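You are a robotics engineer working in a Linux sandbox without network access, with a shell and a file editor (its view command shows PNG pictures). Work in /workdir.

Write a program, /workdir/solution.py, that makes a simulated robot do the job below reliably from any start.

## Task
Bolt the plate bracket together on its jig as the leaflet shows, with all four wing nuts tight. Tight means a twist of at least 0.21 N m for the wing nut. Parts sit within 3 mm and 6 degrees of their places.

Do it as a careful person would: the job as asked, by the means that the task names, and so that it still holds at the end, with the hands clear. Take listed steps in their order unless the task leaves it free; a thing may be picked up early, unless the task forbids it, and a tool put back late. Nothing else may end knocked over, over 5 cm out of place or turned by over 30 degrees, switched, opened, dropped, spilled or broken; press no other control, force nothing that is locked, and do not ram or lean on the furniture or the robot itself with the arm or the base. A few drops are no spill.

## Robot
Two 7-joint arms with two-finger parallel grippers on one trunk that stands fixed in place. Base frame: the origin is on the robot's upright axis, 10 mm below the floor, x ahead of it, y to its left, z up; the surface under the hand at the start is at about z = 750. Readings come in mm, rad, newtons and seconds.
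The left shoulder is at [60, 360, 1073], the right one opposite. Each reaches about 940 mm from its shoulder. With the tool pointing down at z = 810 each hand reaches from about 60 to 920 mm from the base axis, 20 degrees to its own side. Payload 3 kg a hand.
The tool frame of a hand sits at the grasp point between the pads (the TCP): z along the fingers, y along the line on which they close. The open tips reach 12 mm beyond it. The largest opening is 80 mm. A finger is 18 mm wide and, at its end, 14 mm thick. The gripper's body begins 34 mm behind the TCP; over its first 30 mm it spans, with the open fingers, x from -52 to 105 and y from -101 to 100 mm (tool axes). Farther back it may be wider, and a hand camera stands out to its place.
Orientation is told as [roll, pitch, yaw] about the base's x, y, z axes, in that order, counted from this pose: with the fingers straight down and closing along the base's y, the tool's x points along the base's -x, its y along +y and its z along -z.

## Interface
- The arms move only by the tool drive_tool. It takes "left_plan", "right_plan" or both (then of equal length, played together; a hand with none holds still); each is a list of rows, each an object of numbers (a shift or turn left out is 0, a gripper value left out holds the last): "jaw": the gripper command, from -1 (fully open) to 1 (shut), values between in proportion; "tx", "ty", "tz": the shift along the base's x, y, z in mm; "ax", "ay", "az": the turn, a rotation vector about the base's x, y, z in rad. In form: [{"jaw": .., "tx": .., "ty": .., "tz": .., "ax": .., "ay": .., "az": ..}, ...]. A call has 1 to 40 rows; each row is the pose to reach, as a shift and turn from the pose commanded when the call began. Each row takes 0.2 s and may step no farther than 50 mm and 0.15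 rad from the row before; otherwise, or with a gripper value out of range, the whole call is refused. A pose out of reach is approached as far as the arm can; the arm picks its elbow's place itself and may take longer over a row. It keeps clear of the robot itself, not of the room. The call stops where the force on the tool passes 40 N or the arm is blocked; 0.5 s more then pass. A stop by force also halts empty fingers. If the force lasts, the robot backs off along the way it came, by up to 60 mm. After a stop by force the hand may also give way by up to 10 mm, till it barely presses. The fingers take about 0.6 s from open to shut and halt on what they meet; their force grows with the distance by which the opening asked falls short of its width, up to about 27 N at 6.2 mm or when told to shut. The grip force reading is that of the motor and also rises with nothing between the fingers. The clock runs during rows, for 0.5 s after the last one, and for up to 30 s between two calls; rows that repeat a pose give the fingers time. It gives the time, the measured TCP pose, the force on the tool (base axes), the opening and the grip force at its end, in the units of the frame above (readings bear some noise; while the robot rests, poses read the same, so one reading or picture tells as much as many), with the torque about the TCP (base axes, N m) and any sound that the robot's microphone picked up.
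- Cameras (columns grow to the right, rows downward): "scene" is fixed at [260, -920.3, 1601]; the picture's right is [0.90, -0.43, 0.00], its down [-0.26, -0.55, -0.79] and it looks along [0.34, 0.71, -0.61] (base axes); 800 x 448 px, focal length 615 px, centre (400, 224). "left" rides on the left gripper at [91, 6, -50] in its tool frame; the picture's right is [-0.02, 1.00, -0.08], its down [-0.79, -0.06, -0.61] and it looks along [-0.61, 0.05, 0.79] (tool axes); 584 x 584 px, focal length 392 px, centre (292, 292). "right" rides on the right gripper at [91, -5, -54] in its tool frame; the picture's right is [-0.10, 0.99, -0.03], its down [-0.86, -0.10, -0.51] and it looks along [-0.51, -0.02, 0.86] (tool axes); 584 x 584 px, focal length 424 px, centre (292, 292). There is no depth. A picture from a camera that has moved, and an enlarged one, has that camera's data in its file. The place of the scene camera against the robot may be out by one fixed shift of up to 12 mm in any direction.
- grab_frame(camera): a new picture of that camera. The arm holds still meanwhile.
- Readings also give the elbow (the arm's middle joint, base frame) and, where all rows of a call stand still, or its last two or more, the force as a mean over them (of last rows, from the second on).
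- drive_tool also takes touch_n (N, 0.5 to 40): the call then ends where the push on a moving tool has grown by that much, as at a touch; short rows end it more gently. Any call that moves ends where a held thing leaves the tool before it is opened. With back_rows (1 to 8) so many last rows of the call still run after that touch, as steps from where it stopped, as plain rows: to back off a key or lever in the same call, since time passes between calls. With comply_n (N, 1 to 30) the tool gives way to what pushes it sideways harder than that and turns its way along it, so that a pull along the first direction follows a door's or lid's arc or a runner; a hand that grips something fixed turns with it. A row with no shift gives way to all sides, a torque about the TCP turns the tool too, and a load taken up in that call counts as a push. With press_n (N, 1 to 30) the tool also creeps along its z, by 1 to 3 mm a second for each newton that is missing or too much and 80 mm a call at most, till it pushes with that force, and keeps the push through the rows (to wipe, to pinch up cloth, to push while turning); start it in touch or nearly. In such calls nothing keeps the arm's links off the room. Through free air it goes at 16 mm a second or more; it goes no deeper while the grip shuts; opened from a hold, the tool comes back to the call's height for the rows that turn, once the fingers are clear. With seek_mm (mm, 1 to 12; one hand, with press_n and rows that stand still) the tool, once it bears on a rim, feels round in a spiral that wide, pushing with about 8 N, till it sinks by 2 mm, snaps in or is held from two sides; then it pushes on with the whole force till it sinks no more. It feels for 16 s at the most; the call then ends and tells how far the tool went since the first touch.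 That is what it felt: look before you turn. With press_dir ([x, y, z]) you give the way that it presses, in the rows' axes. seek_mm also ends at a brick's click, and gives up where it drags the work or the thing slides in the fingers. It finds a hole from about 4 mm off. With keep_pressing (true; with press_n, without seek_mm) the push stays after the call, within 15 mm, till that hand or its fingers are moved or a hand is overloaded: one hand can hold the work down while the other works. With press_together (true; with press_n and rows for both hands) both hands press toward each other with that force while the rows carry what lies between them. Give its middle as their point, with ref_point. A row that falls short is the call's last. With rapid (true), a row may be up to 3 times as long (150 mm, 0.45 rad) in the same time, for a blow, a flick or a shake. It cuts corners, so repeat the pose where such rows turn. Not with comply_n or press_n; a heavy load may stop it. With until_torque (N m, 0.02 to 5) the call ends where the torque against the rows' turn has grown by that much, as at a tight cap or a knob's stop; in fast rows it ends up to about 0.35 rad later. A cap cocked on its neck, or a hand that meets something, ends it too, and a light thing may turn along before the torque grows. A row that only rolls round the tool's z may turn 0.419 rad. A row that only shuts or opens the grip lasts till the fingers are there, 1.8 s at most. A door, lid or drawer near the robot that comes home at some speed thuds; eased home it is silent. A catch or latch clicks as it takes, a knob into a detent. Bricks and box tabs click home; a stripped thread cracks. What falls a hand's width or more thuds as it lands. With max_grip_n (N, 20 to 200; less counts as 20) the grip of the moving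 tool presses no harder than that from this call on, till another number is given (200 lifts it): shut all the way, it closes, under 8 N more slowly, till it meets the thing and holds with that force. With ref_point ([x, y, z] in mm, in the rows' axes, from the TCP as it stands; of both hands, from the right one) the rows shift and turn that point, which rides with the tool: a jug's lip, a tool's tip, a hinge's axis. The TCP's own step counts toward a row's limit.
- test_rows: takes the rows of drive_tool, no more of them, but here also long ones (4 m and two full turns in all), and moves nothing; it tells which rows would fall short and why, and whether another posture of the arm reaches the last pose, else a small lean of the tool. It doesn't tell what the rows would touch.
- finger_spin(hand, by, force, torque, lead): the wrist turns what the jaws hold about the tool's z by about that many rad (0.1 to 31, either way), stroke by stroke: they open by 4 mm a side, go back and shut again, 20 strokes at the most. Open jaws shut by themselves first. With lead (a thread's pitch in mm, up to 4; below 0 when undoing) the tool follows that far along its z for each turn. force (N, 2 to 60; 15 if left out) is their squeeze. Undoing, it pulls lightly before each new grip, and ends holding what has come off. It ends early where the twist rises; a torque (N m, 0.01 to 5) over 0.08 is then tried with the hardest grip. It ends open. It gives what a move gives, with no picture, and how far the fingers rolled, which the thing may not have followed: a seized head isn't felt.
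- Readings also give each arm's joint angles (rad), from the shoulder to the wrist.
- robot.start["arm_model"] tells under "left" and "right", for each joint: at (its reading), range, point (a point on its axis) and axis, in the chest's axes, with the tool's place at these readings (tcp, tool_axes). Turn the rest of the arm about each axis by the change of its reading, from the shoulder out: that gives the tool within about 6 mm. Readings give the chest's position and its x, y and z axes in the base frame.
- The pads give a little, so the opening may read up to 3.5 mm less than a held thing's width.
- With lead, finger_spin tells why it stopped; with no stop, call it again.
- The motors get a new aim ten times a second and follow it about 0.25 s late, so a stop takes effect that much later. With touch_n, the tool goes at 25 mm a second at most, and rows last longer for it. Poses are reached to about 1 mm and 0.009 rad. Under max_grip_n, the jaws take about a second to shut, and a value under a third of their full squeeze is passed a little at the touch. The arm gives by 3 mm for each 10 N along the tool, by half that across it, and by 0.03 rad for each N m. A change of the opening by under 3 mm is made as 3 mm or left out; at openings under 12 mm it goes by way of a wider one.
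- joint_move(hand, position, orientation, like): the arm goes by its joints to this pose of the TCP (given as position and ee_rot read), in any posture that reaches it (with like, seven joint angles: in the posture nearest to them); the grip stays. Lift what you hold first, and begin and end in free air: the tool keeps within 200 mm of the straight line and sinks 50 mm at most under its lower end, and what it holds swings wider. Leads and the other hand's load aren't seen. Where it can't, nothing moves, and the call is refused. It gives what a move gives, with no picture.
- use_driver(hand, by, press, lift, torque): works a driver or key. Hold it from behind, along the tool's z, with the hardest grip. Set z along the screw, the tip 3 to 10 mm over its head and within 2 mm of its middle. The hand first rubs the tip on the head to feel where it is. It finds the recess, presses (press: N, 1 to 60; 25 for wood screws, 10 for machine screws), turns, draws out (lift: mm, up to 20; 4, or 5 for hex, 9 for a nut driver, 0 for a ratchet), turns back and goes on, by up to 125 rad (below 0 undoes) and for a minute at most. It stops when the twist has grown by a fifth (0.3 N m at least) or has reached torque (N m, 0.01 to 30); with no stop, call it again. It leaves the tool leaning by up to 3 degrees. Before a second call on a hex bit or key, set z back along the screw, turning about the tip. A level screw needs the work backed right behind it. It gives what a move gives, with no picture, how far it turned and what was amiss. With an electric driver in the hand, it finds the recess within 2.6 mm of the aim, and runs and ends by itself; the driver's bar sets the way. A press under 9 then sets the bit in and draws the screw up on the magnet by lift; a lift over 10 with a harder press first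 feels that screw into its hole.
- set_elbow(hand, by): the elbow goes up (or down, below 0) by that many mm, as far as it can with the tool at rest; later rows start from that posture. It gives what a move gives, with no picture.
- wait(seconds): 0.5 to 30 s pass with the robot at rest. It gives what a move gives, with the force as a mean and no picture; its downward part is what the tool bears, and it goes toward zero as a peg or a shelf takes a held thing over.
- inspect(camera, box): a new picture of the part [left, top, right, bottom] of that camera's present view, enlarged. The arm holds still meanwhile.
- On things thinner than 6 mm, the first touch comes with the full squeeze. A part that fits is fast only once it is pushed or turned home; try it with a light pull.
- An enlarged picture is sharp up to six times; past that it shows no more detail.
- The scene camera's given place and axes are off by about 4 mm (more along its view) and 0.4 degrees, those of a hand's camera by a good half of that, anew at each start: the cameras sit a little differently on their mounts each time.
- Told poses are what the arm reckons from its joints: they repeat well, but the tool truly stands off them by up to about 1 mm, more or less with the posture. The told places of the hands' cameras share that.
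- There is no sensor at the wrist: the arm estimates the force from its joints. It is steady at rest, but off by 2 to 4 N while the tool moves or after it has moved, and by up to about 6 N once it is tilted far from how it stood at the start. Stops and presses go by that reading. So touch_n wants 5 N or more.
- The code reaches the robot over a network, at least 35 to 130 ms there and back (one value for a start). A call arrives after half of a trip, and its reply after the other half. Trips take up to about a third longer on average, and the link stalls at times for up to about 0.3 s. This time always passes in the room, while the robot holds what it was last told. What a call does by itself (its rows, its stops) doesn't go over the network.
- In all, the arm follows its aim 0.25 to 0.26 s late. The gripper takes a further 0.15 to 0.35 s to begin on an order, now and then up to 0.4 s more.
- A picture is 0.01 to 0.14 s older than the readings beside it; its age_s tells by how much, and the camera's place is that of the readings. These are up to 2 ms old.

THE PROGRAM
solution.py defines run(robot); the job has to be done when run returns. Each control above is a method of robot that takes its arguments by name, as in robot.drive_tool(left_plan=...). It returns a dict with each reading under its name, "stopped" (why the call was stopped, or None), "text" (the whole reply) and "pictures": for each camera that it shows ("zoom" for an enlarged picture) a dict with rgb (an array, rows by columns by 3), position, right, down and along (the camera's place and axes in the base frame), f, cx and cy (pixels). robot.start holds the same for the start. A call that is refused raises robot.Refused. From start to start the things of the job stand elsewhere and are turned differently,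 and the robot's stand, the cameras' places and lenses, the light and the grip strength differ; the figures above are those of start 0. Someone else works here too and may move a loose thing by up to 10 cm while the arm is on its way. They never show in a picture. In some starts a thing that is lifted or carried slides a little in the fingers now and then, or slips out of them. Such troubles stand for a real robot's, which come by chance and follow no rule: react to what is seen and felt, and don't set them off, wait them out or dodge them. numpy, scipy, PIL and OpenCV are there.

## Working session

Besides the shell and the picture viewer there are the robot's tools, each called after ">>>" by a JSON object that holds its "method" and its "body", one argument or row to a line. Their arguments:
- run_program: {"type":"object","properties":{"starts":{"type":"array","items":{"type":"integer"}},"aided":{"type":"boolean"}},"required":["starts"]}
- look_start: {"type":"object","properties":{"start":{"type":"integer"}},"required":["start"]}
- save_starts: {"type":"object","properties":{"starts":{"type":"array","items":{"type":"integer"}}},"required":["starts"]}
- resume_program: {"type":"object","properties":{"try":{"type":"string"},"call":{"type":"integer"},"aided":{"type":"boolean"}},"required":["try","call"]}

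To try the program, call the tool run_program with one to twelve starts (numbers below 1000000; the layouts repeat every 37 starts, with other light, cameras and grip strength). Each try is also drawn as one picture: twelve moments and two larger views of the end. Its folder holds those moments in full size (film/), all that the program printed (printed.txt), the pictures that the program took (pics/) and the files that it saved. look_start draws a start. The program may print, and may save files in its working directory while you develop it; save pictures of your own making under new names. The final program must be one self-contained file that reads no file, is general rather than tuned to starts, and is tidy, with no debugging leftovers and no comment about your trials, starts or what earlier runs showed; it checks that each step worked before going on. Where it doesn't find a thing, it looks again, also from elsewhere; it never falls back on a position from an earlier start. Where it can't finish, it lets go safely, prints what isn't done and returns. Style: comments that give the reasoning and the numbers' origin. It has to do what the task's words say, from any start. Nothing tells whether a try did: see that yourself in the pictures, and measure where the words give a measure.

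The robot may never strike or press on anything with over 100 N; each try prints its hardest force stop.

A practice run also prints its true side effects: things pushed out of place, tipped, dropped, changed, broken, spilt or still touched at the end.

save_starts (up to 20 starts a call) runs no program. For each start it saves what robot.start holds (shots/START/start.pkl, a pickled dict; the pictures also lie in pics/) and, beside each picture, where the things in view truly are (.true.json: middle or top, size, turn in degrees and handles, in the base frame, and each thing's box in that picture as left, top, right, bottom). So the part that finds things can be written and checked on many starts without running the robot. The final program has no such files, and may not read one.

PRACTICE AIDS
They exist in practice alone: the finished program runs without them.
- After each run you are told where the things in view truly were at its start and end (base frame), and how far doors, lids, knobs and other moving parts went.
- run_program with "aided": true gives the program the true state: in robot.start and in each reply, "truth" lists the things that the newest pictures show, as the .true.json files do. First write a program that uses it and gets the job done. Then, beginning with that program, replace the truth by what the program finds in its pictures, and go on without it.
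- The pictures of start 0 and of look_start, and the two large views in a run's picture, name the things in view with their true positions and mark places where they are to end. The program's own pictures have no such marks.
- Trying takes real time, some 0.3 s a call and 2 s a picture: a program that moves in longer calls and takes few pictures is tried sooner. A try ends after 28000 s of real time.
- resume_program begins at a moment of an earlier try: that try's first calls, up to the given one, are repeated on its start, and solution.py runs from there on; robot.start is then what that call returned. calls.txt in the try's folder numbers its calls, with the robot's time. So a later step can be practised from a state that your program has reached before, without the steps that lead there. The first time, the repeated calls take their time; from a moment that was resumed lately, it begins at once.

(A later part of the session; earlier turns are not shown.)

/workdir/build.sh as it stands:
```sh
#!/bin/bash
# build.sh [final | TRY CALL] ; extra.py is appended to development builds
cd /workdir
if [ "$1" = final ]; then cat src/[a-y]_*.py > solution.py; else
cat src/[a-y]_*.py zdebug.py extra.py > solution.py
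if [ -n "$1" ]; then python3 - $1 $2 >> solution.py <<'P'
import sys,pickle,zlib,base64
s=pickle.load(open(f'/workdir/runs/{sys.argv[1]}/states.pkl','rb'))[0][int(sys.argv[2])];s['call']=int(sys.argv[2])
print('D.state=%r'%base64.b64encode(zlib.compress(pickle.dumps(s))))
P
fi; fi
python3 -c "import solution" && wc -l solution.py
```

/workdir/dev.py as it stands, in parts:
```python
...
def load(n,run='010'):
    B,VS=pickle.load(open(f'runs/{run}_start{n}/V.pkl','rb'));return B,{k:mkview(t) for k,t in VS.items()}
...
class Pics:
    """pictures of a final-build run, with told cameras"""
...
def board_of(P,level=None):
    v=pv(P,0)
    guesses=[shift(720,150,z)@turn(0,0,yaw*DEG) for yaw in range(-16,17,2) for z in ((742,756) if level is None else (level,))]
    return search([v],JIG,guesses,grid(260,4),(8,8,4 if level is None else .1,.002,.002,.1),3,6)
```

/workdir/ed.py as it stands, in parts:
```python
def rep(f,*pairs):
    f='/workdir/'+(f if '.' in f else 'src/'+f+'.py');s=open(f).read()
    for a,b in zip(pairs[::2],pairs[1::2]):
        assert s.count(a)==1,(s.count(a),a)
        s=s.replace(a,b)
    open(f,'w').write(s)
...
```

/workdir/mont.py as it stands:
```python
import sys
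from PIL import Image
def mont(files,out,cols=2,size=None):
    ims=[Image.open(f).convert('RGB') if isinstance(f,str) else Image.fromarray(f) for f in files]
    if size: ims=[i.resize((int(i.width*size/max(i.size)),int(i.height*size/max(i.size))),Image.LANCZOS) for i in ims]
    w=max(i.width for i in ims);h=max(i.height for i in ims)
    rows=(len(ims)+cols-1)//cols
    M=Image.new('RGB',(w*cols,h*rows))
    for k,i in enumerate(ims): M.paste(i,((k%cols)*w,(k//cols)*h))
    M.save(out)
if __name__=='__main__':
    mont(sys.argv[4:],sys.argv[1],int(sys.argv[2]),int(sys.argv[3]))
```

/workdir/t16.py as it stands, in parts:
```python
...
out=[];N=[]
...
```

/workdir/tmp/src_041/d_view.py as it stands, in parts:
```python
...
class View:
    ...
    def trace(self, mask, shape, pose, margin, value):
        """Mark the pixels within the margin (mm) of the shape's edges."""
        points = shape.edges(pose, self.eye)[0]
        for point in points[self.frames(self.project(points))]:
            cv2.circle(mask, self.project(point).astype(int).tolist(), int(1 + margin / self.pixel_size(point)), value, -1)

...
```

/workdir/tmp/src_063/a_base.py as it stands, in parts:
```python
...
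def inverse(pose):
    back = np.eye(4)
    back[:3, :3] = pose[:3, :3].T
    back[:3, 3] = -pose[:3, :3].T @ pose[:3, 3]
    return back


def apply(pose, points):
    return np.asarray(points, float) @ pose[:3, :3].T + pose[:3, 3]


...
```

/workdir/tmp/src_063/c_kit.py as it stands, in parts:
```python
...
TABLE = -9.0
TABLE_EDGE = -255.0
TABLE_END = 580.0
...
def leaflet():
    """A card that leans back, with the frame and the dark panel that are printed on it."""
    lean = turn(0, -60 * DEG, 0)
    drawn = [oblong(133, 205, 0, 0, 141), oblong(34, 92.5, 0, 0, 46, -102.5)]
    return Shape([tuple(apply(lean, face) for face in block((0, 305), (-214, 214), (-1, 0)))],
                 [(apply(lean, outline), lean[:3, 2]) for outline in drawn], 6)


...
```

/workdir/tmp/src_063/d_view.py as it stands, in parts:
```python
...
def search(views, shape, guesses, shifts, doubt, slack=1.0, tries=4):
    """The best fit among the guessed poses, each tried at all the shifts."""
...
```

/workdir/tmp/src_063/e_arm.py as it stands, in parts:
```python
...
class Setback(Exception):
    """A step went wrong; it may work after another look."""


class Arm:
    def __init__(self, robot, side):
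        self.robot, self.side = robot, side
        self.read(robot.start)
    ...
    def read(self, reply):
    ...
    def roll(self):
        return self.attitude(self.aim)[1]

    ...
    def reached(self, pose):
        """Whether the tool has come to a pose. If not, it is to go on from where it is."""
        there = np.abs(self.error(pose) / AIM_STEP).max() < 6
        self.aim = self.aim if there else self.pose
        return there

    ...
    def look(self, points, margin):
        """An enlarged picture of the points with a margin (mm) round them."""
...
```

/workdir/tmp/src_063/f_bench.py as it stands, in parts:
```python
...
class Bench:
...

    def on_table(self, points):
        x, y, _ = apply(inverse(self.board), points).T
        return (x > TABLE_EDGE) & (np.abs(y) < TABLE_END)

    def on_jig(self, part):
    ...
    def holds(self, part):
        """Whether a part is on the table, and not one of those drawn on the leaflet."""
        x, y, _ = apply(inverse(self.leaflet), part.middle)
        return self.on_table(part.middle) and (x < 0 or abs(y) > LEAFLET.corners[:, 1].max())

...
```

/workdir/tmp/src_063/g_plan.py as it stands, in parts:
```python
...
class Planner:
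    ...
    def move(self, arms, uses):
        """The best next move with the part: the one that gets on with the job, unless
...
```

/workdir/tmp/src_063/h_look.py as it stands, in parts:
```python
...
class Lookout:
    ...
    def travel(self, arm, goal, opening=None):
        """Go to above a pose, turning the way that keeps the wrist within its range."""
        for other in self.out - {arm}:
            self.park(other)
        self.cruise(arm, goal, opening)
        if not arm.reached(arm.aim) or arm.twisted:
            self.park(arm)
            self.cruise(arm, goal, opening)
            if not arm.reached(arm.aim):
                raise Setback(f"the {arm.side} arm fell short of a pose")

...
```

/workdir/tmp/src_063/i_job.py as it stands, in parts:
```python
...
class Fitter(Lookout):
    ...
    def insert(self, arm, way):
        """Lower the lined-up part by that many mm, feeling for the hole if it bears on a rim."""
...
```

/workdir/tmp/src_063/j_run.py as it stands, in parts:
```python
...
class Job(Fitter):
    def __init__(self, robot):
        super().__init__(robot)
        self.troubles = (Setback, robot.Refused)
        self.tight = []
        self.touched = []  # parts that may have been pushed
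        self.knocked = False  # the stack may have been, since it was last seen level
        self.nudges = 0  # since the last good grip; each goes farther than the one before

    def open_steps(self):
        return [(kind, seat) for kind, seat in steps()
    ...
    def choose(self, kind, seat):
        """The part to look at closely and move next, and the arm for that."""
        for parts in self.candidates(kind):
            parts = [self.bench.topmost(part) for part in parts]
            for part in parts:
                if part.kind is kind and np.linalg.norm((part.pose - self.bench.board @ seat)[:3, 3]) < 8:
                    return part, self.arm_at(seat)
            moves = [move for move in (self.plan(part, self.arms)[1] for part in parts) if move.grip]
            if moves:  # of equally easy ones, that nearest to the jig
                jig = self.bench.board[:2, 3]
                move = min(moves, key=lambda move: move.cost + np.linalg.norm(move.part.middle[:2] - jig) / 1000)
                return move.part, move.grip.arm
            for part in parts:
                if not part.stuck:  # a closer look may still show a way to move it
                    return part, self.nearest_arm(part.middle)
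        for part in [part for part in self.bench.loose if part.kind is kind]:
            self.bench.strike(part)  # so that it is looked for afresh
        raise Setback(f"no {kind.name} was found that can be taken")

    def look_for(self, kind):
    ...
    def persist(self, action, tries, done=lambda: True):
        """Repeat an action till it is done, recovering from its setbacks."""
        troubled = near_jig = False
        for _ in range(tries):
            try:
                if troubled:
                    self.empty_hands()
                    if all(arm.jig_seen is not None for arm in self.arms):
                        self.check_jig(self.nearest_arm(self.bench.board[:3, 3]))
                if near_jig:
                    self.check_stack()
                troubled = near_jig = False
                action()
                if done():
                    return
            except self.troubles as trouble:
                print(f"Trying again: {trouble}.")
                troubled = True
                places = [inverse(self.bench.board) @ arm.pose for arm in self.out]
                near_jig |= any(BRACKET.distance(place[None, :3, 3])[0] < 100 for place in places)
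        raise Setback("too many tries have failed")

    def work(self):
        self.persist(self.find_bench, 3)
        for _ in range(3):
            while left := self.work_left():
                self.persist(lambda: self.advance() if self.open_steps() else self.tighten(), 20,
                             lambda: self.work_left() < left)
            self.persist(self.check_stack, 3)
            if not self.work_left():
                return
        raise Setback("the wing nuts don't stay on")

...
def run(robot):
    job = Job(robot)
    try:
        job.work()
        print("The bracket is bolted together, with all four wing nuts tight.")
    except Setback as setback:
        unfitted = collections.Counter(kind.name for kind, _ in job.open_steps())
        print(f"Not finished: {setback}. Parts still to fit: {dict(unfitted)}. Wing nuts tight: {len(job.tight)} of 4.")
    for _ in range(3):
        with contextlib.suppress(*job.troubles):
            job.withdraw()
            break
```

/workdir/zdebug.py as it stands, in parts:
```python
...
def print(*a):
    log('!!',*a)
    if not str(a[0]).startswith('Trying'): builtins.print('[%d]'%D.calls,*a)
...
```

View /workdir/tmp/m.jpg

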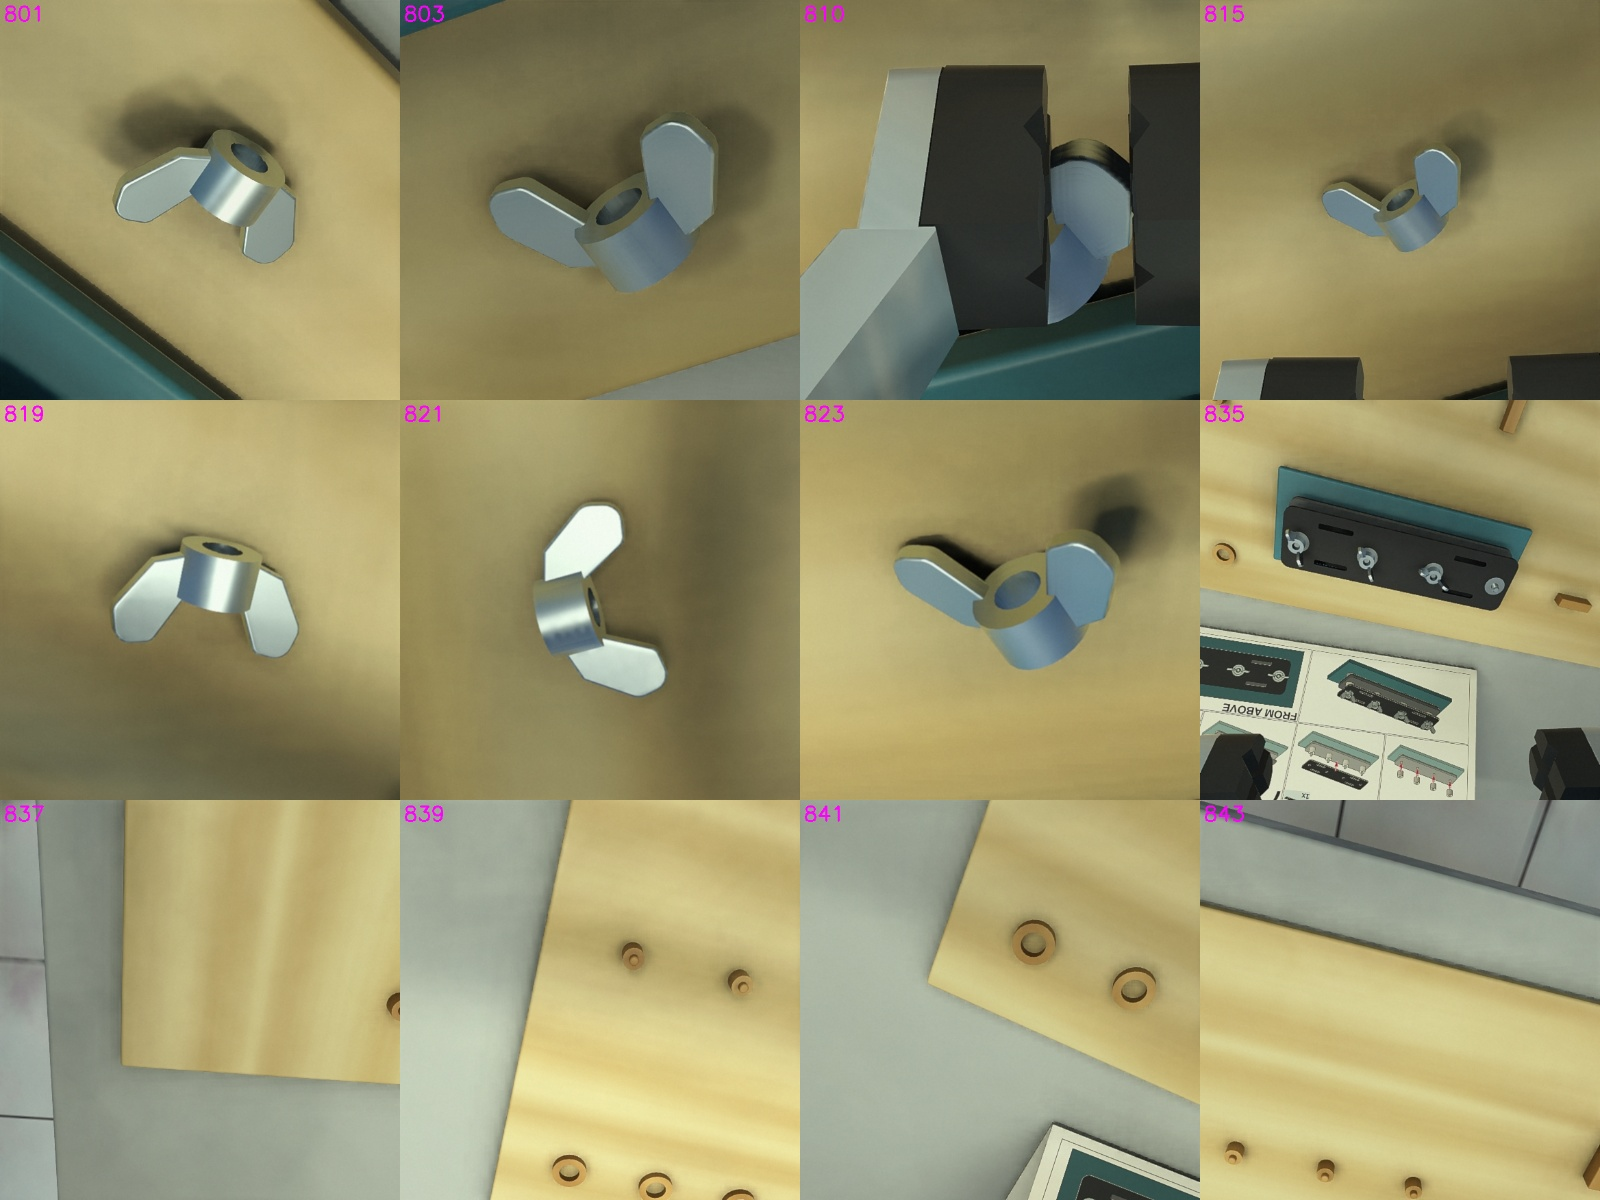

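```bash
cd /workdir && cat > tmp/a.py <<'E'
import glob,re,numpy as np
n=0
for f in sorted(glob.glob('runs/0[56]*_start*/trace.txt')):
    if int(f[5:8])<56: continue
    L=open(f).read().split('\n');n+=1
    for i,l in enumerate(L):
        m=re.search(r'at \[([^\]]*)\].* w ([\d.]+) q \[([^\]]*)\]',l)
        if not m: continue
        p=np.array(m[1].split(),float);w=float(m[2])
        if p[2]>230 and 2<w<60 and i>3:
            prev=L[i-1]
            m2=re.search(r'at \[([^\]]*)\].* w ([\d.]+) q \[([^\]]*)\]',prev)
            nxt=[x for x in L[i+1:i+3] if x and x.split()[2]==l.split()[2]]
            if nxt and prev.split()[2]==l.split()[2] and L[i+1].split()[2]==l.split()[2]:
                print(f[5:-10],prev[:200]);print('      ',l[:200])
print(n)
E
python3 tmp/a.py | cut -c1-230 | tail -40
```

```text
056_start260 846 1732.1 r at [-185.  -167.2   52.5] r133 step [37.4 70.  11.4] err [-0.5  0.2 -0.3] [0.  0.2 0.2] F [ 3.9  4.9 -1. ] -0.65 w 7.4 q [ 1.8  1.1 -1.1  2.1 -1.3  0.2 -0.4] 
       847 1739.7 r at [-257.4 -778.2  259.9] r0 step [ -90.5 -609.1  207.7] err [-1.  -0.2  0. ] [-0.3  0.2 -0.4] F [ 1.4  1.3 -0.9] 0.07 w 7.4 q [ 0.1 -0.3 -0.6  2.5 -0.2  0.9  0.1] 
056_start277 381 791.9 r at [-188.2 -195.7   76.3] r114 step [-16.4  38.6  12.7] err [-0.6 -0.  -0.3] [-0.2  0.   0.1] F [-1.4 -2.3 -0.8] 0.26 w 4.0 q [ 1.9  1.2 -1.1  2.2 -0.2  0.3 -1.2] 
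       382 799.0 r at [-236.4 -748.1  260.4] r0 step [-100.  -545.7  184. ] err [-0.1 -0.4 -0.4] [ 0.1 -0.3 -0.2] F [-0.1  0.2  0.3] 0.0 w 4.4 q [ 1.6  0.5 -2.1  2.5  0.5  1.  -0.4] 
056_start277 596 1242.2 l at [-190.7 -201.7   75.4] r-136 step [-45.1 -38.8  12.3] err [-0.3 -0.1 -0.1] [ 0.3  0.2 -0.2] F [0.3 1.7 0.9] -0.23 w 4.0 q [ 2.   1.4 -1.2  2.2 -0.6 -0.1 -1. ] 
       597 1249.9 l at [-346.5  397.8  259.6] r-0 step [-97.3 612.1 184.6] err [0.2 0.5 0.1] [-0.2 -0.1  0.1] F [ 4.4 -0.4  0.4] -0.06 w 4.4 q [ 0.3 -0.3 -0.8  2.5 -0.3  0.9  0.2] 
059_start304 935 2068.2 r at [-184.4 -139.3   39.8] r129 step [ 76.6 127.    0.4] err [-0.1 -0.   0.3] [-0.   0.2  0.1] F [-0.3  0.7  1.8] 0.1 w 15.8 q [ 2.   1.1 -1.   2.5 -0.1 -0.1 -1.4] 
       936 2075.4 r at [-145.  -653.2  259.6] r0 step [ -16.3 -515.   219.8] err [-0.5  0.2  0.3] [ 0.1 -0.1 -0.1] F [-2.2  0.1  1.3] 0.04 w 15.8 q [ 1.6  0.4 -2.2  2.5  0.4  0.9 -0.3] 
059_start304 1094 2406.1 l at [-184.  -253.    52.4] r-132 step [-164.8   32.4   12.3] err [-0.2  0.3  0. ] [ 0.3 -0.1  0.2] F [ 2.8 -0.2 -1.1] 0.13 w 7.9 q [ 1.9  1.1 -1.   1.9 -1.2  0.2 -0.6] 
       1095 2414.2 l at [-269.7  492.3  259.5] r-0 step [ -4.4 749.8 207.5] err [ 0.5 -0.1  0.3] [-0.2 -0.1 -0. ] F [ 2.8 -1.2 -2. ] 0.1 w 7.9 q [ 0.1 -0.3 -0.7  2.5 -0.2  0.9  0.2] 
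059_start304 1098 2424.8 l at [-183.1 -252.7   57.1] r-132 step [ 1.4 -0.1  5.1] err [0.3 0.  0.4] [ 0.2 -0.2  0.1] F [ 3.   0.3 -1.1] 0.0 w 7.9 q [ 1.8  1.  -0.8  1.9 -1.5  0.4 -0.4] 
       1099 2432.9 l at [-269.   492.6  259.2] r-0 step [ -5.8 749.9 202.4] err [-0.3 -0.3  0.6] [-0.2 -0.1  0.1] F [ 2.7 -1.6 -0.3] 0.14 w 7.9 q [ 0.2 -0.3 -0.7  2.5 -0.3  0.9  0.2] 
059_start306 1142 2299.2 r at [-181.5 -111.7   54. ] r124 step [  -7.6 -119.1    1.3] err [-0.1  0.1  0.1] [ 0.  -0.   0.2] F [-5.  -2.2  1.3] 0.33 w 8.1 q [ 1.9  1.4 -1.1  2.1 -0.   0.2 -1.4] 
       1143 2306.8 r at [-269.5 -732.4  259.6] r-0 step [-117.3 -616.1  205.8] err [-0.1 -0.2  0.3] [-0.4 -0.1  0.1] F [-2.6 -0.1  0.8] -0.04 w 8.1 q [ 0.5 -0.4 -1.   2.5 -0.4  0.9  0.3] 
059_start307 665 1307.2 l at [-93.8  -1.1  55.7] r11 step [-98.3 -34.1 -53.5] err [ -5.7   0.4 -13.4] [-0.3  1.1 -0.4] F [ 4.1  4.5 22.1] 0.1 w 31.5 q [ 0.4  0.6 -0.   1.9 -0.   0.6  0.2] 
       666 1311.3 l at [-303.3  433.2  246.6] r-1 step [-216.1  428.   204.3] err [ 5.7 -0.2 13.3] [ 1.  -0.8  0.3] F [-0.9  1.8 -1.5] 0.03 w 31.5 q [-0.1 -0.3 -0.4  2.5 -0.1  0.9  0.1] 
059_start307 666 1311.3 l at [-303.3  433.2  246.6] r-1 step [-216.1  428.   204.3] err [ 5.7 -0.2 13.3] [ 1.  -0.8  0.3] F [-0.9  1.8 -1.5] 0.03 w 31.5 q [-0.1 -0.3 -0.4  2.5 -0.1  0.9  0.1] 
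       674 1323.8 l at [-297.6  432.7  259.9] r0 step [-156.9  338.4  -12.1] err [0.  0.2 0. ] [ 0.  -0.3 -0.1] F [-0.9  2.1 -0.9] -0.09 w 31.5 q [-0.2 -0.3 -0.3  2.5 -0.1  0.9  0.1] 
059_start309 450 933.1 r at [-189.7 -236.    81.1] r122 step [-175.6    8.6   17.9] err [-0.4 -0.2 -0.2] [-0.1 -0.   0.1] F [-6.8 -0.3  1.8] 0.15 w 4.1 q [ 2.1  0.9 -1.1  2.5 -1.2  0.5 -0.4] 
       451 940.6 r at [-187.3 -735.8  260.3] r-0 step [  -2.2 -499.9  179. ] err [ 0.4 -0.2 -0.2] [-0.  -0.3  0. ] F [-4.   1.2 -1.1] 0.16 w 4.1 q [ 1.9  0.4 -2.4  2.5  0.3  0.9 -0.2] 
059_start309 473 994.1 r at [-189.9 -235.8   78.6] r122 step [-184.   -54.    15.7] err [-0.2 -0.5 -0.2] [ 0.1 -0.   0.2] F [-4.2  0.2  0.7] -0.01 w 4.1 q [ 2.3  1.3 -1.2  2.6 -0.   0.1 -1.3] 
       474 1001.3 r at [-187.4 -736.2  260.5] r0 step [  -2.2 -499.8  181.5] err [ 0.5  0.2 -0.4] [-0.1 -0.1 -0.1] F [-2.3  1.4 -0.5] 0.12 w 4.3 q [ 1.8  0.4 -2.3  2.5  0.4  0.9 -0.3] 
059_start309 496 1056.2 r at [-189.2 -236.5   81.1] r122 step [-183.1    7.8   17.9] err [-0.4  0.2 -0.8] [-0.1  0.2 -0.1] F [-5.1 -0.3  1. ] 0.11 w 4.1 q [ 2.4  1.3 -1.1  2.6  0.   0.1 -1.3] 
       497 1063.5 r at [-187.3 -735.7  259.9] r-0 step [  -2.7 -499.8  179.6] err [ 0.4 -0.3  0.2] [-0.1 -0.2  0. ] F [-3.8 -0.7 -0.2] -0.15 w 4.1 q [ 1.8  0.4 -2.3  2.5  0.3  0.9 -0.3] 
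063_start374 224 474.6 l at [-189.6 -203.9   80.8] r-123 step [-168.8  -26.    18.1] err [-0.3 -0.1 -0. ] [ 0.2  0.2 -0.3] F [ 0.7 -0.5 -0.8] -0.09 w 4.2 q [ 1.9  1.3 -1.2  2.2 -0.6  0.2 -0.9] 
       225 481.8 l at [-263.   289.4  259.6] r0 step [-132.7  481.3  179.1] err [0.  0.5 0.2] [ 0.1  0.2 -0.3] F [1.6 0.6 0.9] 0.0 w 4.2 q [ 0.4 -0.4 -0.9  2.5 -0.4  0.9  0.3] 
064_start412 630 1270.0 r at [-186.5 -106.1   51.9] r118 step [-250.4  221.4   12.1] err [ 0.4 -0.2  0.6] [ 0.   0.4 -0. ] F [1.1 2.  0.6] -0.09 w 7.8 q [ 1.8  1.2 -1.   1.8 -0.5  0.4 -1.1] 
       631 1277.4 r at [-235.9 -834.5  260.2] r-0 step [ -74.8 -726.1  207.4] err [ 0.5 -0.1  0.1] [0.2 0.1 0.1] F [0.4 0.5 0.7] 0.07 w 7.8 q [ 0.4 -0.4 -0.9  2.5 -0.4  0.9  0.3] 
064_start416 753 1602.1 r at [-185.2  -11.8   53.6] r134 step [-27.9  -5.5  11.7] err [ 0.  -0.5 -0.8] [-0.4 -0.1 -0.1] F [ 1.6 -3.1  1.3] 0.45 w 8.0 q [ 1.9  1.3 -1.2  2.  -0.9 -0.  -0.8] 
       754 1609.8 r at [-266.2 -668.8  261.2] r-0 step [ -83.4 -656.6  207.1] err [-0.1 -0.4 -1.4] [0.5 0.  0. ] F [-0.3 -1.4 -2.4] 0.12 w 8.0 q [ 0.1 -0.3 -0.6  2.5 -0.2  0.9  0.2] 
064_start421 575 1224.7 r at [-188. -184.   53.] r121 step [-212.4  200.7   10.5] err [-0.5 -0.5  0.4] [-0.1 -0.   0.1] F [0.1 1.6 3.6] -0.46 w 7.5 q [ 1.8  0.8 -1.   2.5 -1.3  0.5 -0.3] 
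       576 1231.7 r at [-146.7 -608.1  258.9] r0 step [  -9.2 -425.4  206.5] err [-0.5  0.2  0.9] [-0.2 -0.  -0.1] F [ 1.4  0.6 -0.3] -0.03 w 7.5 q [ 1.8  0.3 -2.3  2.5  0.3  0.9 -0.2] 
40
```

```bash
cd /workdir && cat > tmp/b.py <<'E'
L=[l.split() for l in open('runs/067_start29/calls.txt')]
seq=[];t0=0
for l in L:
    n,t,name=int(l[0]),float(l[1]),l[3]
    if name=='inspect':
        if len(seq)>2 and n>830: print(n,' '.join(seq))
        seq=[]
    else: seq.append('%s%.1f'%(name[0],t-t0))
    t0=t
E
python3 tmp/b.py | head -70
```

```text
835 d1.4 d1.6 d1.6 d1.1 d1.5 d6.6 d5.9 d0.9 d2.4 j2.3 d3.8
852 d7.4 d7.0 j4.9 d7.0
947 d13.0 d5.0 j3.1 d5.1
1085 d2.2 d7.2 j1.8 d7.2
1188 d14.3 j1.8 d3.4
1243 d1.2 d3.6 d3.0 j5.4 d3.0
1287 d12.2 j4.8 d3.0
1373 d1.3 d2.1 d3.0 j4.8 d3.0
1520 d7.8 j1.7 d3.4
1581 d1.3 d3.6 d3.0 j4.6 d3.0
1930 d11.6 d4.7 j4.7 d4.6
2056 d3.9 j1.9 d6.8
2265 d11.3 d5.0 j3.2 d5.0
2475 d14.4 j2.0 d3.3
2565 d9.3 d4.5 j4.8 d4.6
2694 d11.6 j1.7 d5.8
```

```bash
cd /workdir && cat runs/067_start29/pics/100_zoom.json; tail -5 runs/067_start29/printed.txt; cat > tmp/b.py <<'E'
import sys; sys.path.insert(0,'/workdir')
from dev import *
P=Pics('067_start29');B,_=board_of(P)
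S=pickle.load(open('shots/29/start.pkl','rb'));F={s:S['pictures'][s]['f'] for s in ('left','right')};print(F)
def side(J):
    e={s:abs((f*768/J['f']+.5)%1-.5) for s,f in F.items()};return min(e,key=e.get)[0]
L=[l.split() for l in open('runs/067_start29/calls.txt')]
seq=[];t0=0;k=0;prev=None
for l in L:
    n,t,name=int(l[0]),float(l[1]),l[3]
    if name=='inspect':
        J=P.J[k];k+=1;cur=(side(J),apply(inverse(B),J['position']).round())
        if len(seq)>1 and n>836 and (cur[0]==prev[0] or len(seq)>2): print(n,prev,' '.join(seq),cur)
        seq=[];prev=cur
    else: seq.append('%s%.1f'%(name[0],t-t0))
    t0=t
E
python3 tmp/b.py | head -70
```

```text
Trying again: no wing nut was found that can be taken.
Trying again: no wing nut was found that can be taken.
Trying again: no wing nut was found that can be taken.
Trying again: no wing nut was found that can be taken.
Not finished: too many tries have failed. Parts still to fit: {'wing nut': 1}. Wing nuts tight: 0 of 4.
{'left': 470.3, 'right': 445.4}
852 ('l', array([ -10., -279.,  321.])) d7.4 d7.0 j4.9 d7.0 ('l', array([-60., -70., 322.]))
873 ('r', array([ -92., -619.,  319.])) d4.4 d6.4 ('r', array([219., 128., 321.]))
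947 ('r', array([-148., -146.,  321.])) d13.0 d5.0 j3.1 d5.1 ('r', array([141.,  54., 321.]))
955 ('l', array([-272., -404.,  319.])) d9.5 d3.2 ('l', array([-287.,  159.,  322.]))
972 ('r', array([-146.,  154.,  321.])) d10.6 d3.2 ('r', array([-123., -400.,  318.]))
975 ('r', array([-123., -400.,  318.])) d3.4 d3.1 ('r', array([ 24., -30., 321.]))
981 ('l', array([-276.,  315.,  321.])) d3.6 d3.5 ('l', array([  24., -398.,  318.]))
985 ('r', array([  24., -398.,  318.])) d10.0 d6.0 ('r', array([ 56., 299., 321.]))
1039 ('r', array([-92., 101., 222.])) d1.3 d2.1 ('r', array([-145.,  -38.,  351.]))
1077 ('r', array([-26., -95., 321.])) d3.7 d6.8 ('r', array([ -69., -543.,  319.]))
1085 ('l', array([-67., 117., 321.])) d2.2 d7.2 j1.8 d7.2 ('l', array([ 83.,  57., 321.]))
1090 ('r', array([ 83.,  57., 321.])) d14.4 d6.6 ('r', array([  74., -549.,  319.]))
1093 ('r', array([  74., -549.,  319.])) d6.7 d4.6 ('r', array([114., 204., 321.]))
1103 ('l', array([ 177., -604.,  319.])) d12.6 d2.6 ('l', array([-165.,  266.,  321.]))
1144 ('r', array([-75., 148., 223.])) d1.3 d2.8 ('r', array([-146.,  -38.,  351.]))
1188 ('r', array([ 223., -108.,  322.])) d14.3 j1.8 d3.4 ('r', array([-286., -584.,  318.]))
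1201 ('r', array([-123.,  -27.,  321.])) d10.5 d4.2 ('r', array([-163., -629.,  293.]))
1243 ('r', array([-39., 178., 222.])) d1.2 d3.6 d3.0 j5.4 d3.0 ('l', array([-146.,  -39.,  350.]))
1287 ('l', array([140.,  54., 321.])) d12.2 j4.8 d3.0 ('l', array([-273., -404.,  319.]))
1290 ('l', array([-273., -404.,  319.])) d3.1 d4.0 ('l', array([-232.,  197.,  321.]))
1307 ('l', array([-155.,  -72.,  190.])) d5.6 d3.2 ('l', array([-123., -400.,  318.]))
1373 ('l', array([-93., 102., 222.])) d1.3 d2.1 d3.0 j4.8 d3.0 ('r', array([-146.,  -38.,  351.]))
1415 ('r', array([-26., -96., 322.])) d3.8 d6.7 ('r', array([ -69., -543.,  319.]))
1425 ('r', array([ 75., 124., 321.])) d14.4 d6.5 ('r', array([  75., -549.,  318.]))
1441 ('l', array([ 177., -603.,  318.])) d13.3 d2.6 ('l', array([-164.,  266.,  322.]))
1520 ('r', array([ 223., -110.,  322.])) d7.8 j1.7 d3.4 ('l', array([-286., -584.,  319.]))
1523 ('l', array([-286., -584.,  319.])) d3.5 d2.8 ('l', array([-274.,  -22.,  321.]))
1545 ('l', array([-93., 305., 322.])) d12.9 d3.4 ('l', array([ -72., -584.,  281.]))
1581 ('r', array([-39., 178., 222.])) d1.3 d3.6 d3.0 j4.6 d3.0 ('r', array([-145.,  -38.,  351.]))
1631 ('l', array([-273., -404.,  319.])) d9.5 d4.0 ('l', array([-232.,  197.,  321.]))
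1661 ('r', array([-51., 376., 194.])) d5.8 d3.6 ('r', array([  25., -398.,  318.]))
1664 ('r', array([  25., -398.,  318.])) d3.7 d6.0 ('r', array([ 57., 300., 322.]))
1703 ('l', array([  9., 186., 223.])) d1.3 d4.3 ('l', array([-145.,  -37.,  351.]))
1740 ('r', array([-26., -95., 321.])) d3.7 d6.8 ('r', array([ -69., -543.,  319.]))
1753 ('r', array([ 75., 124., 321.])) d13.4 d6.6 ('r', array([  75., -549.,  318.]))
1756 ('r', array([  75., -549.,  318.])) d6.8 d4.5 ('r', array([115., 204., 321.]))
1767 ('l', array([ 177., -604.,  319.])) d13.3 d2.6 ('l', array([-165.,  266.,  321.]))
1802 ('r', array([-93., 102., 222.])) d1.3 d2.1 ('r', array([-146.,  -38.,  352.]))
1845 ('l', array([-286., -584.,  319.])) d3.6 d2.7 ('l', array([-275.,  -22.,  321.]))
1867 ('r', array([-93., 305., 321.])) d12.4 d3.4 ('r', array([ -72., -584.,  281.]))
1895 ('r', array([-39., 178., 223.])) d1.2 d3.6 ('r', array([-146.,  -38.,  351.]))
1930 ('l', array([ 161., -172.,  340.])) d11.6 d4.7 j4.7 d4.6 ('l', array([-189.,   60.,  322.]))
1943 ('l', array([-273., -404.,  319.])) d9.6 d4.0 ('l', array([-232.,  197.,  321.]))
1971 ('r', array([  24., -398.,  318.])) d9.6 d6.0 ('r', array([ 56., 299., 322.]))
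2056 ('r', array([-26., -95., 321.])) d3.9 j1.9 d6.8 ('r', array([ -69., -543.,  319.]))
2091 ('l', array([ 177., -603.,  319.])) d5.9 d2.6 ('l', array([-165.,  266.,  321.]))
2170 ('r', array([ 223., -109.,  321.])) d13.5 d3.4 ('r', array([-286., -584.,  319.]))
2184 ('r', array([-125.,  -26.,  321.])) d8.4 d3.3 ('r', array([-215., -589.,  280.]))
2187 ('r', array([-215., -589.,  280.])) d3.5 d7.2 ('r', array([229.,  61., 321.]))
2197 ('r', array([-93., 304., 321.])) d12.3 d3.4 ('r', array([ -72., -584.,  280.]))
2265 ('r', array([-148., -147.,  321.])) d11.3 d5.0 j3.2 d5.0 ('r', array([140.,  54., 321.]))
2274 ('l', array([-272., -404.,  319.])) d9.1 d4.0 ('l', array([-232.,  197.,  321.]))
2284 ('l', array([-93., 195., 321.])) d10.7 d3.1 ('l', array([-123., -400.,  319.]))
2288 ('r', array([-123., -400.,  319.])) d9.4 d3.1 ('r', array([-17.,  22., 322.]))
2302 ('r', array([  24., -398.,  319.])) d9.5 d5.9 ('r', array([ 57., 299., 322.]))
2374 ('r', array([-26., -96., 322.])) d3.7 d6.8 ('r', array([ -69., -544.,  319.]))
2385 ('r', array([ 75., 123., 321.])) d12.5 d5.8 ('r', array([  34., -601.,  318.]))
2395 ('l', array([-231.,   96.,  321.])) d2.9 d5.8 ('l', array([ 176., -604.,  318.]))
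2398 ('l', array([ 176., -604.,  318.])) d5.9 d2.6 ('l', array([-165.,  266.,  322.]))
2434 ('r', array([-93., 102., 222.])) d1.3 d2.1 ('r', array([-146.,  -38.,  352.]))
2475 ('r', array([ 223., -109.,  322.])) d14.4 j2.0 d3.3 ('r', array([-287., -584.,  318.]))
2478 ('r', array([-287., -584.,  318.])) d3.5 d2.8 ('r', array([-275.,  -23.,  321.]))
2490 ('r', array([-215., -589.,  281.])) d9.3 d7.2 ('r', array([229.,  62., 321.]))
2502 ('r', array([-216.,  136.,  185.])) d4.4 d3.4 ('r', array([ -72., -584.,  280.]))
2565 ('l', array([ 160., -172.,  340.])) d9.3 d4.5 j4.8 d4.6 ('l', array([-188.,   60.,  322.]))
2601 ('l', array([-51., 376., 193.])) d5.8 d3.6 ('l', array([  24., -398.,  319.]))
2682 ('r', array([-26., -96., 321.])) d3.9 d6.9 ('r', array([ -69., -544.,  318.]))
2694 ('r', array([ 76., 124., 321.])) d11.6 j1.7 d5.8 ('l', array([  35., -601.,  319.]))
2703 ('l', array([-231.,   97.,  322.])) d2.8 d5.8 ('l', array([ 177., -604.,  319.]))cat: runs/067_start29/pics/100_zoom.json: No such file or directory
```

```bash
cd /workdir && cat > tmp/b.py <<'E'
import glob,re
for f in sorted(glob.glob('runs/0[3-6]*_start*/log.txt')):
    c=0;out=[]
    for l in open(f):
        if 'was found that can be taken' in l: c+=1
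        elif 'note_fitted' in l:
            if c: out.append(c)
            c=0
    if out or c: print(f[5:-8],out,'unresolved',c)
E
python3 tmp/b.py | tail -40; cat tmp/extra_full.py; cat sb lg tr
```

```text
031_start119 [] unresolved 9
041_start148 [2] unresolved 12
041_start151 [] unresolved 1
041_start156 [12] unresolved 0
044_start186 [1] unresolved 0
044_start191 [] unresolved 1
044_start193 [] unresolved 10
044_start195 [] unresolved 4
046_start195 [] unresolved 4
047_start195 [] unresolved 12
049_start195 [] unresolved 9
050_start191 [6] unresolved 0
052_start236 [] unresolved 9
052_start237 [] unresolved 1
059_start296 [3, 3] unresolved 0
059_start306 [3] unresolved 0
059_start307 [] unresolved 1
060_start336 [1] unresolved 0
D.stop=lambda j,k,s: D.sim>3500
#!/bin/bash
# sb RUN : setbacks of all starts
for d in /workdir/runs/$1_start*; do echo -n "== ${d##*start}: "; grep -E '!!|note_fitted' $d/log.txt | sed -E 's/ +/ /g; s/Trying again: //; s/ real.*//; s/^ ?([0-9]+) [0-9.]+ /\1 /; s/^[0-9]+ note_fitted -> [a-z ]+([0-9]+)/#\1/; s/!! the (left|right) arm was stopped.*INJECTED./INJ/; s/!! .*held thing left.*/SLIP/; s/!! //; s/the fingers //; s/ is where one was seen.//; s/The bracket is.*/DONE/' | cut -c1-60 | awk '/^#/{n=$0;next}{printf "%s%s; ",n?n" ":"",$0;n=""}'; echo; done
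#!/bin/bash
# lg RUN START FROM TO [grep -v pattern]
awk -v a=$3 -v b=$4 '$1>=a&&$1<=b' /workdir/runs/$1_start$2/log.txt | grep -v "settle_at\|joint_move\|check_hold w\| pick $\|${5:-XXXX}" | sed -E 's/np.float64//g; s/ \([0-9.]+s\)$//; s/^ *([0-9]+) +[0-9.]+ /\1 /; s/ +/ /g; s/\[ /[/g; s/(\.[0-9])[0-9]+ /\1 /g; s/; the commanded pose.*//; s/drive_tool //' | cut -c1-${W:-170}
#!/bin/bash
awk -v a=$3 -v b=$4 '$1>=a&&$1<=b' /workdir/runs/$1_start$2/trace.txt | sed -E "s/step \[[^]]*\] //; ${Q:-s/ q \[.*\]//;} s/ +/ /g; s/\[ /[/g"
```

```bash
cd /workdir && cat ed.py && cat > tmp/e.py <<'E'
import sys; sys.path.insert(0,'/workdir')
from ed import *
rep('c_kit','TABLE_EDGE = -255.0','TABLE_EDGE = -265.0')
rep('f_bench','''    def on_table(self, points):
        x, y, _ = apply(inverse(self.board), points).T
        return (x > TABLE_EDGE) & (np.abs(y) < TABLE_END)
''','''    def on_table(self, points, margin=10):
        """Which points lie over the table, at least the margin (mm) in from its front edge."""
        x, y, _ = apply(inverse(self.board), points).T
        return (x > TABLE_EDGE + margin) & (np.abs(y) < TABLE_END)
''','''        """Whether a part is on the table, and not one of those drawn on the leaflet."""
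''','''        """Whether a part is on the table, and not one of those drawn on the leaflet.
        A bolt's heavy head can keep it there with its middle a little past the edge."""
''','return self.on_table(part.middle) and','return self.on_table(part.middle, -8) and')
rep('h_look','''        """Go to above a pose, turning the way that keeps the wrist within its range."""
''','''        """Go to above a pose, turning the way that keeps the wrist within its range. A twisted arm
        that gets there first puts its load down: aside and high up, a slip could end on the floor."""
''','if not arm.reached(arm.aim) or arm.twisted:','if not arm.reached(arm.aim) or (arm.twisted and not arm.load):')
rep('e_arm','''    """A step went wrong; it may work after another look."""
''','''    """A step went wrong; it may work after another look."""


class Impasse(Exception):
    """The job can't be finished."""
''')
rep('j_run','''        self.nudges = 0  # since the last good grip; each goes farther than the one before
''','''        self.nudges = 0  # since the last good grip; each goes farther than the one before
        self.vain_searches = 0  # likewise; six have seen each place from all sides
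''','''        raise Setback(f"no {kind.name} was found that can be taken")
''','''        self.vain_searches += 1
        raise (Setback if self.vain_searches < 6 else Impasse)(f"no {kind.name} was found that can be taken")
''','''        self.nudges = 0
        if move.use''','''        self.nudges = self.vain_searches = 0
        if move.use''','raise Setback("too many tries have failed")','raise Impasse("too many tries have failed")',
'''raise Setback("the wing nuts don't stay on")''','''raise Impasse("the wing nuts don't stay on")''',
'except Setback as setback:\n        unfitted','except Impasse as impasse:\n        unfitted','Not finished: {setback}.','Not finished: {impasse}.')
E
python3 tmp/e.py; diff -r src tmp/src_063 | grep -c '^[<>]'; grep -n "persist" src/*.py
```

```text
def rep(f,*pairs):
    f='/workdir/'+(f if '.' in f else 'src/'+f+'.py');s=open(f).read()
    for a,b in zip(pairs[::2],pairs[1::2]):
        assert s.count(a)==1,(s.count(a),a)
        s=s.replace(a,b)
    open(f,'w').write(s)
def cut(f,a,b,new):
    """replace from a up to (not including) b"""
    f='/workdir/'+(f if '.' in f else 'src/'+f+'.py');s=open(f).read()
    assert s.count(a)==1,(s.count(a),a)
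    i=s.index(a);j=s.index(b,i+1) if b else len(s)
    open(f,'w').write(s[:i]+new+s[j:])
35
src/j_run.py:208:    def persist(self, action, tries, done=lambda: True):
src/j_run.py:231:        self.persist(self.find_bench, 3)
src/j_run.py:234:                self.persist(lambda: self.advance() if self.open_steps() else self.tighten(), 20,
src/j_run.py:236:            self.persist(self.check_stack, 3)
```

```bash
cd /workdir && W=190 ./lg 059 309 440 500 | head -50; Q=" " ./tr 059 309 449 462 | cut -c1-170
```

```text
442 measure -> right [11.8 -238.5 4.72] t95.5 y-71.2 [0.62]
442 move -> stand up bolt at [11.8 -238.5 6.6 ] t95.5 y-71.2 cost 1.6 grip 0.0 R [-14.4 -242.8 13.84] lean24 roll-18
446 lower -> 1.0 R [-14.4 -242.8 13.84] lean24 roll-18
449 pick -> w 3.8 hold [-21.0 0. 18.81]
454 check_hold -> [-0.3 -0.0 -3.72] [-0.0 -13.0 -0.19] [0.76]
456 check_hold -> [0. -0.0 -0.06] [-0.0 0.3 -0.55] [0.62]
458 lower -> 0.4 R [-6.2 -180.9 16.03] lean24 roll-22
461 identify -> [-0.4 -180.2 9.55] bolt [18.9 -175.7 5.32] t93.0 y-74.7 [0.52]
461 choose bolt [90. 17.8]
461 move -> stand up bolt at [18.9 -175.7 5.25] t93.0 y-74.7 cost 2.3 grip 0.9 R [-7.4 -180.3 13.84] lean24 roll-22
465 measure -> right [19.6 -175.7 4.57] t93.1 y-75.0 [0.62]
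465 move -> stand up bolt at [19.6 -175.7 5.27] t93.1 y-75.0 cost 2.3 grip 0.9 R [-6.6 -180.2 13.84] lean24 roll-22
469 lower -> 0.9 R [-6.6 -180.2 13.84] lean24 roll-22
472 pick -> w 3.8 hold [-20.4 0. 19.72]
477 check_hold -> [-1.0 0.0 -3.51] [-0.0 -14.8 -0.53] [0.69]
479 check_hold -> [0.0 -0.0 0.08] [0. -0.2 -0.8 ] [0.59]
481 lower -> 0.2 R [-6.7 -241.1 16.27] lean24 roll-17
484 identify -> [0.4 -240.1 9.27] bolt [19.2 -237.8 5.42] t92.9 y-75.0 [0.59]
484 choose bolt [90. 17.8]
484 move -> stand up bolt at [19.2 -237.8 5.29] t92.9 y-75.0 cost 1.2 grip 0.0 R [-7.1 -242.3 13.84] lean24 roll-17
488 measure -> right [19.9 -237.7 5.03] t95.0 y-72.1 [0.64]
488 move -> stand up bolt at [19.9 -237.7 6.27] t95.0 y-72.1 cost 1.5 grip 0.0 R [-6.3 -242.0 13.84] lean24 roll-17
492 lower -> 0.8 R [-6.3 -242.0 13.84] lean24 roll-17
495 pick -> w 4.1 hold [-21. -0. 18.55]
500 check_hold -> [-2.0 0.0 -2.22] [-0.1 -12.1 -0.75] [0.7]
449 926.3 r at [-14.5 -242.2 63.8] r-18 err [0.1 -0.6 -0.6] [-0.1 -0.1 0. ] F [-5.2 -1.7 -0.5] 0.02 w 3.8 q [0.9 0.6 -0.4 2.2 0.5 0. 0. ] 
450 933.1 r at [-189.7 -236. 81.1] r122 err [-0.4 -0.2 -0.2] [-0.1 -0. 0.1] F [-6.8 -0.3 1.8] 0.15 w 4.1 q [2.1 0.9 -1.1 2.5 -1.2 0.5 -0.4] 
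451 940.6 r at [-187.3 -735.8 260.3] r-0 err [0.4 -0.2 -0.2] [-0. -0.3 0. ] F [-4. 1.2 -1.1] 0.16 w 4.1 q [1.9 0.4 -2.4 2.5 0.3 0.9 -0.2] 
453 948.1 r at [-190.5 -235.6 81.2] r122 err [0.3 -0.6 -0.3] [-0.1 0.1 0.1] F [-7.9 1.2 -0.6] 0.24 w 4.1 q [2.4 1.3 -1.1 2.6 0. 0.1 -1.3] 
455 956.1 r at [-6.3 -181.1 64.1] r-22 err [0. 0.2 -0.6] [-0. 0.1 -0.3] F [-5.9 -0.9 -0.3] 0.11 w 4.1 q [1.3 0.8 -0.7 2. 1. 0.2 -0.2] 
457 957.7 r at [-6.2 -181. 30.6] r-22 err [-0. 0.1 -0.6] [-0. 0.1 0.1] F [-4.8 -0.4 0.7] 0.01 w 4.1 q [1.2 0.9 -0.6 1.9 1. 0.2 -0.3] 
458 959.3 r at [-6.7 -181.1 16.4] r-22 err [0.5 0.2 -0.4] [-0. 0.1 0.1] F [-4.3 -1.4 0.7] 0.05 w 4.1 q [1.2 0.9 -0.6 1.9 1.1 0.2 -0.3] 
459 960.9 r at [-6.7 -181.1 16.4] r-22 err [0.5 0.2 -0.4] [-0. 0.1 0.1] F [-4.3 -1.1 0.6] 0.06 w 16.2 q [1.2 0.9 -0.6 1.9 1.1 0.2 -0.3] 
460 962.9 r at [-6.6 -181.2 93.6] r-22 err [0.3 0.3 0. ] [-0. 0. 0.2] F [-4.9 1.2 0.9] -0.08 w 16.2 q [1.3 0.8 -0.7 2. 0.9 0.3 -0.2] 
462 969.3 r at [-13.5 -179.7 121.4] r-30 err [0.3 -0.2 -0.1] [0.1 -0.1 0. ] F [-4.7 -0.7 -1.2] -0.03 w 70.2 q [1.3 0.8 -0.9 1.8 0.7 0.9 0.1] 
```

```bash
cd /workdir && cat > tmp/b.py <<'E'
import glob,re,numpy as np,collections
C=collections.Counter()
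for f in sorted(glob.glob('runs/06[0-4]_start*/log.txt')):
    use=None;n=0
    for l in open(f):
        m=re.search(r'move -> (fit|stand up|shift) (\w+)',l)
        if m: use=m.groups()
        if 'pick ->' in l: n=1;u=use
        m=re.search(r'lower -> \S+ (\w) \[([^\]]*)\] lean(\d+) roll(-?\d+)',l)
        if m and n:
            n=0
            if u[0]!='fit': C[(u,int(round(float(m[2].split()[0])/20)*20))]+=1
for k in sorted(C): print(k,C[k])
E
python3 tmp/b.py
```

```text
(('shift', 'bolt'), -160) 2
(('shift', 'bolt'), -140) 3
(('shift', 'bolt'), -120) 1
(('shift', 'bolt'), -20) 1
(('shift', 'bolt'), 0) 5
(('shift', 'plate'), -140) 1
(('shift', 'spacer'), -120) 1
(('shift', 'spacer'), -100) 5
(('shift', 'spacer'), -60) 1
(('shift', 'washer'), -120) 3
(('shift', 'wing'), -180) 1
(('shift', 'wing'), -160) 1
(('shift', 'wing'), -140) 4
(('shift', 'wing'), -120) 3
(('shift', 'wing'), -100) 6
(('shift', 'wing'), -60) 1
(('shift', 'wing'), -40) 2
(('stand up', 'bolt'), -200) 2
(('stand up', 'bolt'), -180) 3
(('stand up', 'spacer'), -180) 3
(('stand up', 'wing'), -240) 1
(('stand up', 'wing'), -200) 4
(('stand up', 'wing'), -180) 54
(('stand up', 'wing'), -160) 3
(('stand up', 'wing'), -140) 1
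(('stand up', 'wing'), -120) 2
(('stand up', 'wing'), -100) 3
(('stand up', 'wing'), -40) 1
```

```bash
cd /workdir && cp tmp/extra_full.py extra.py && ./build.sh
```

```text
2384 solution.py
```

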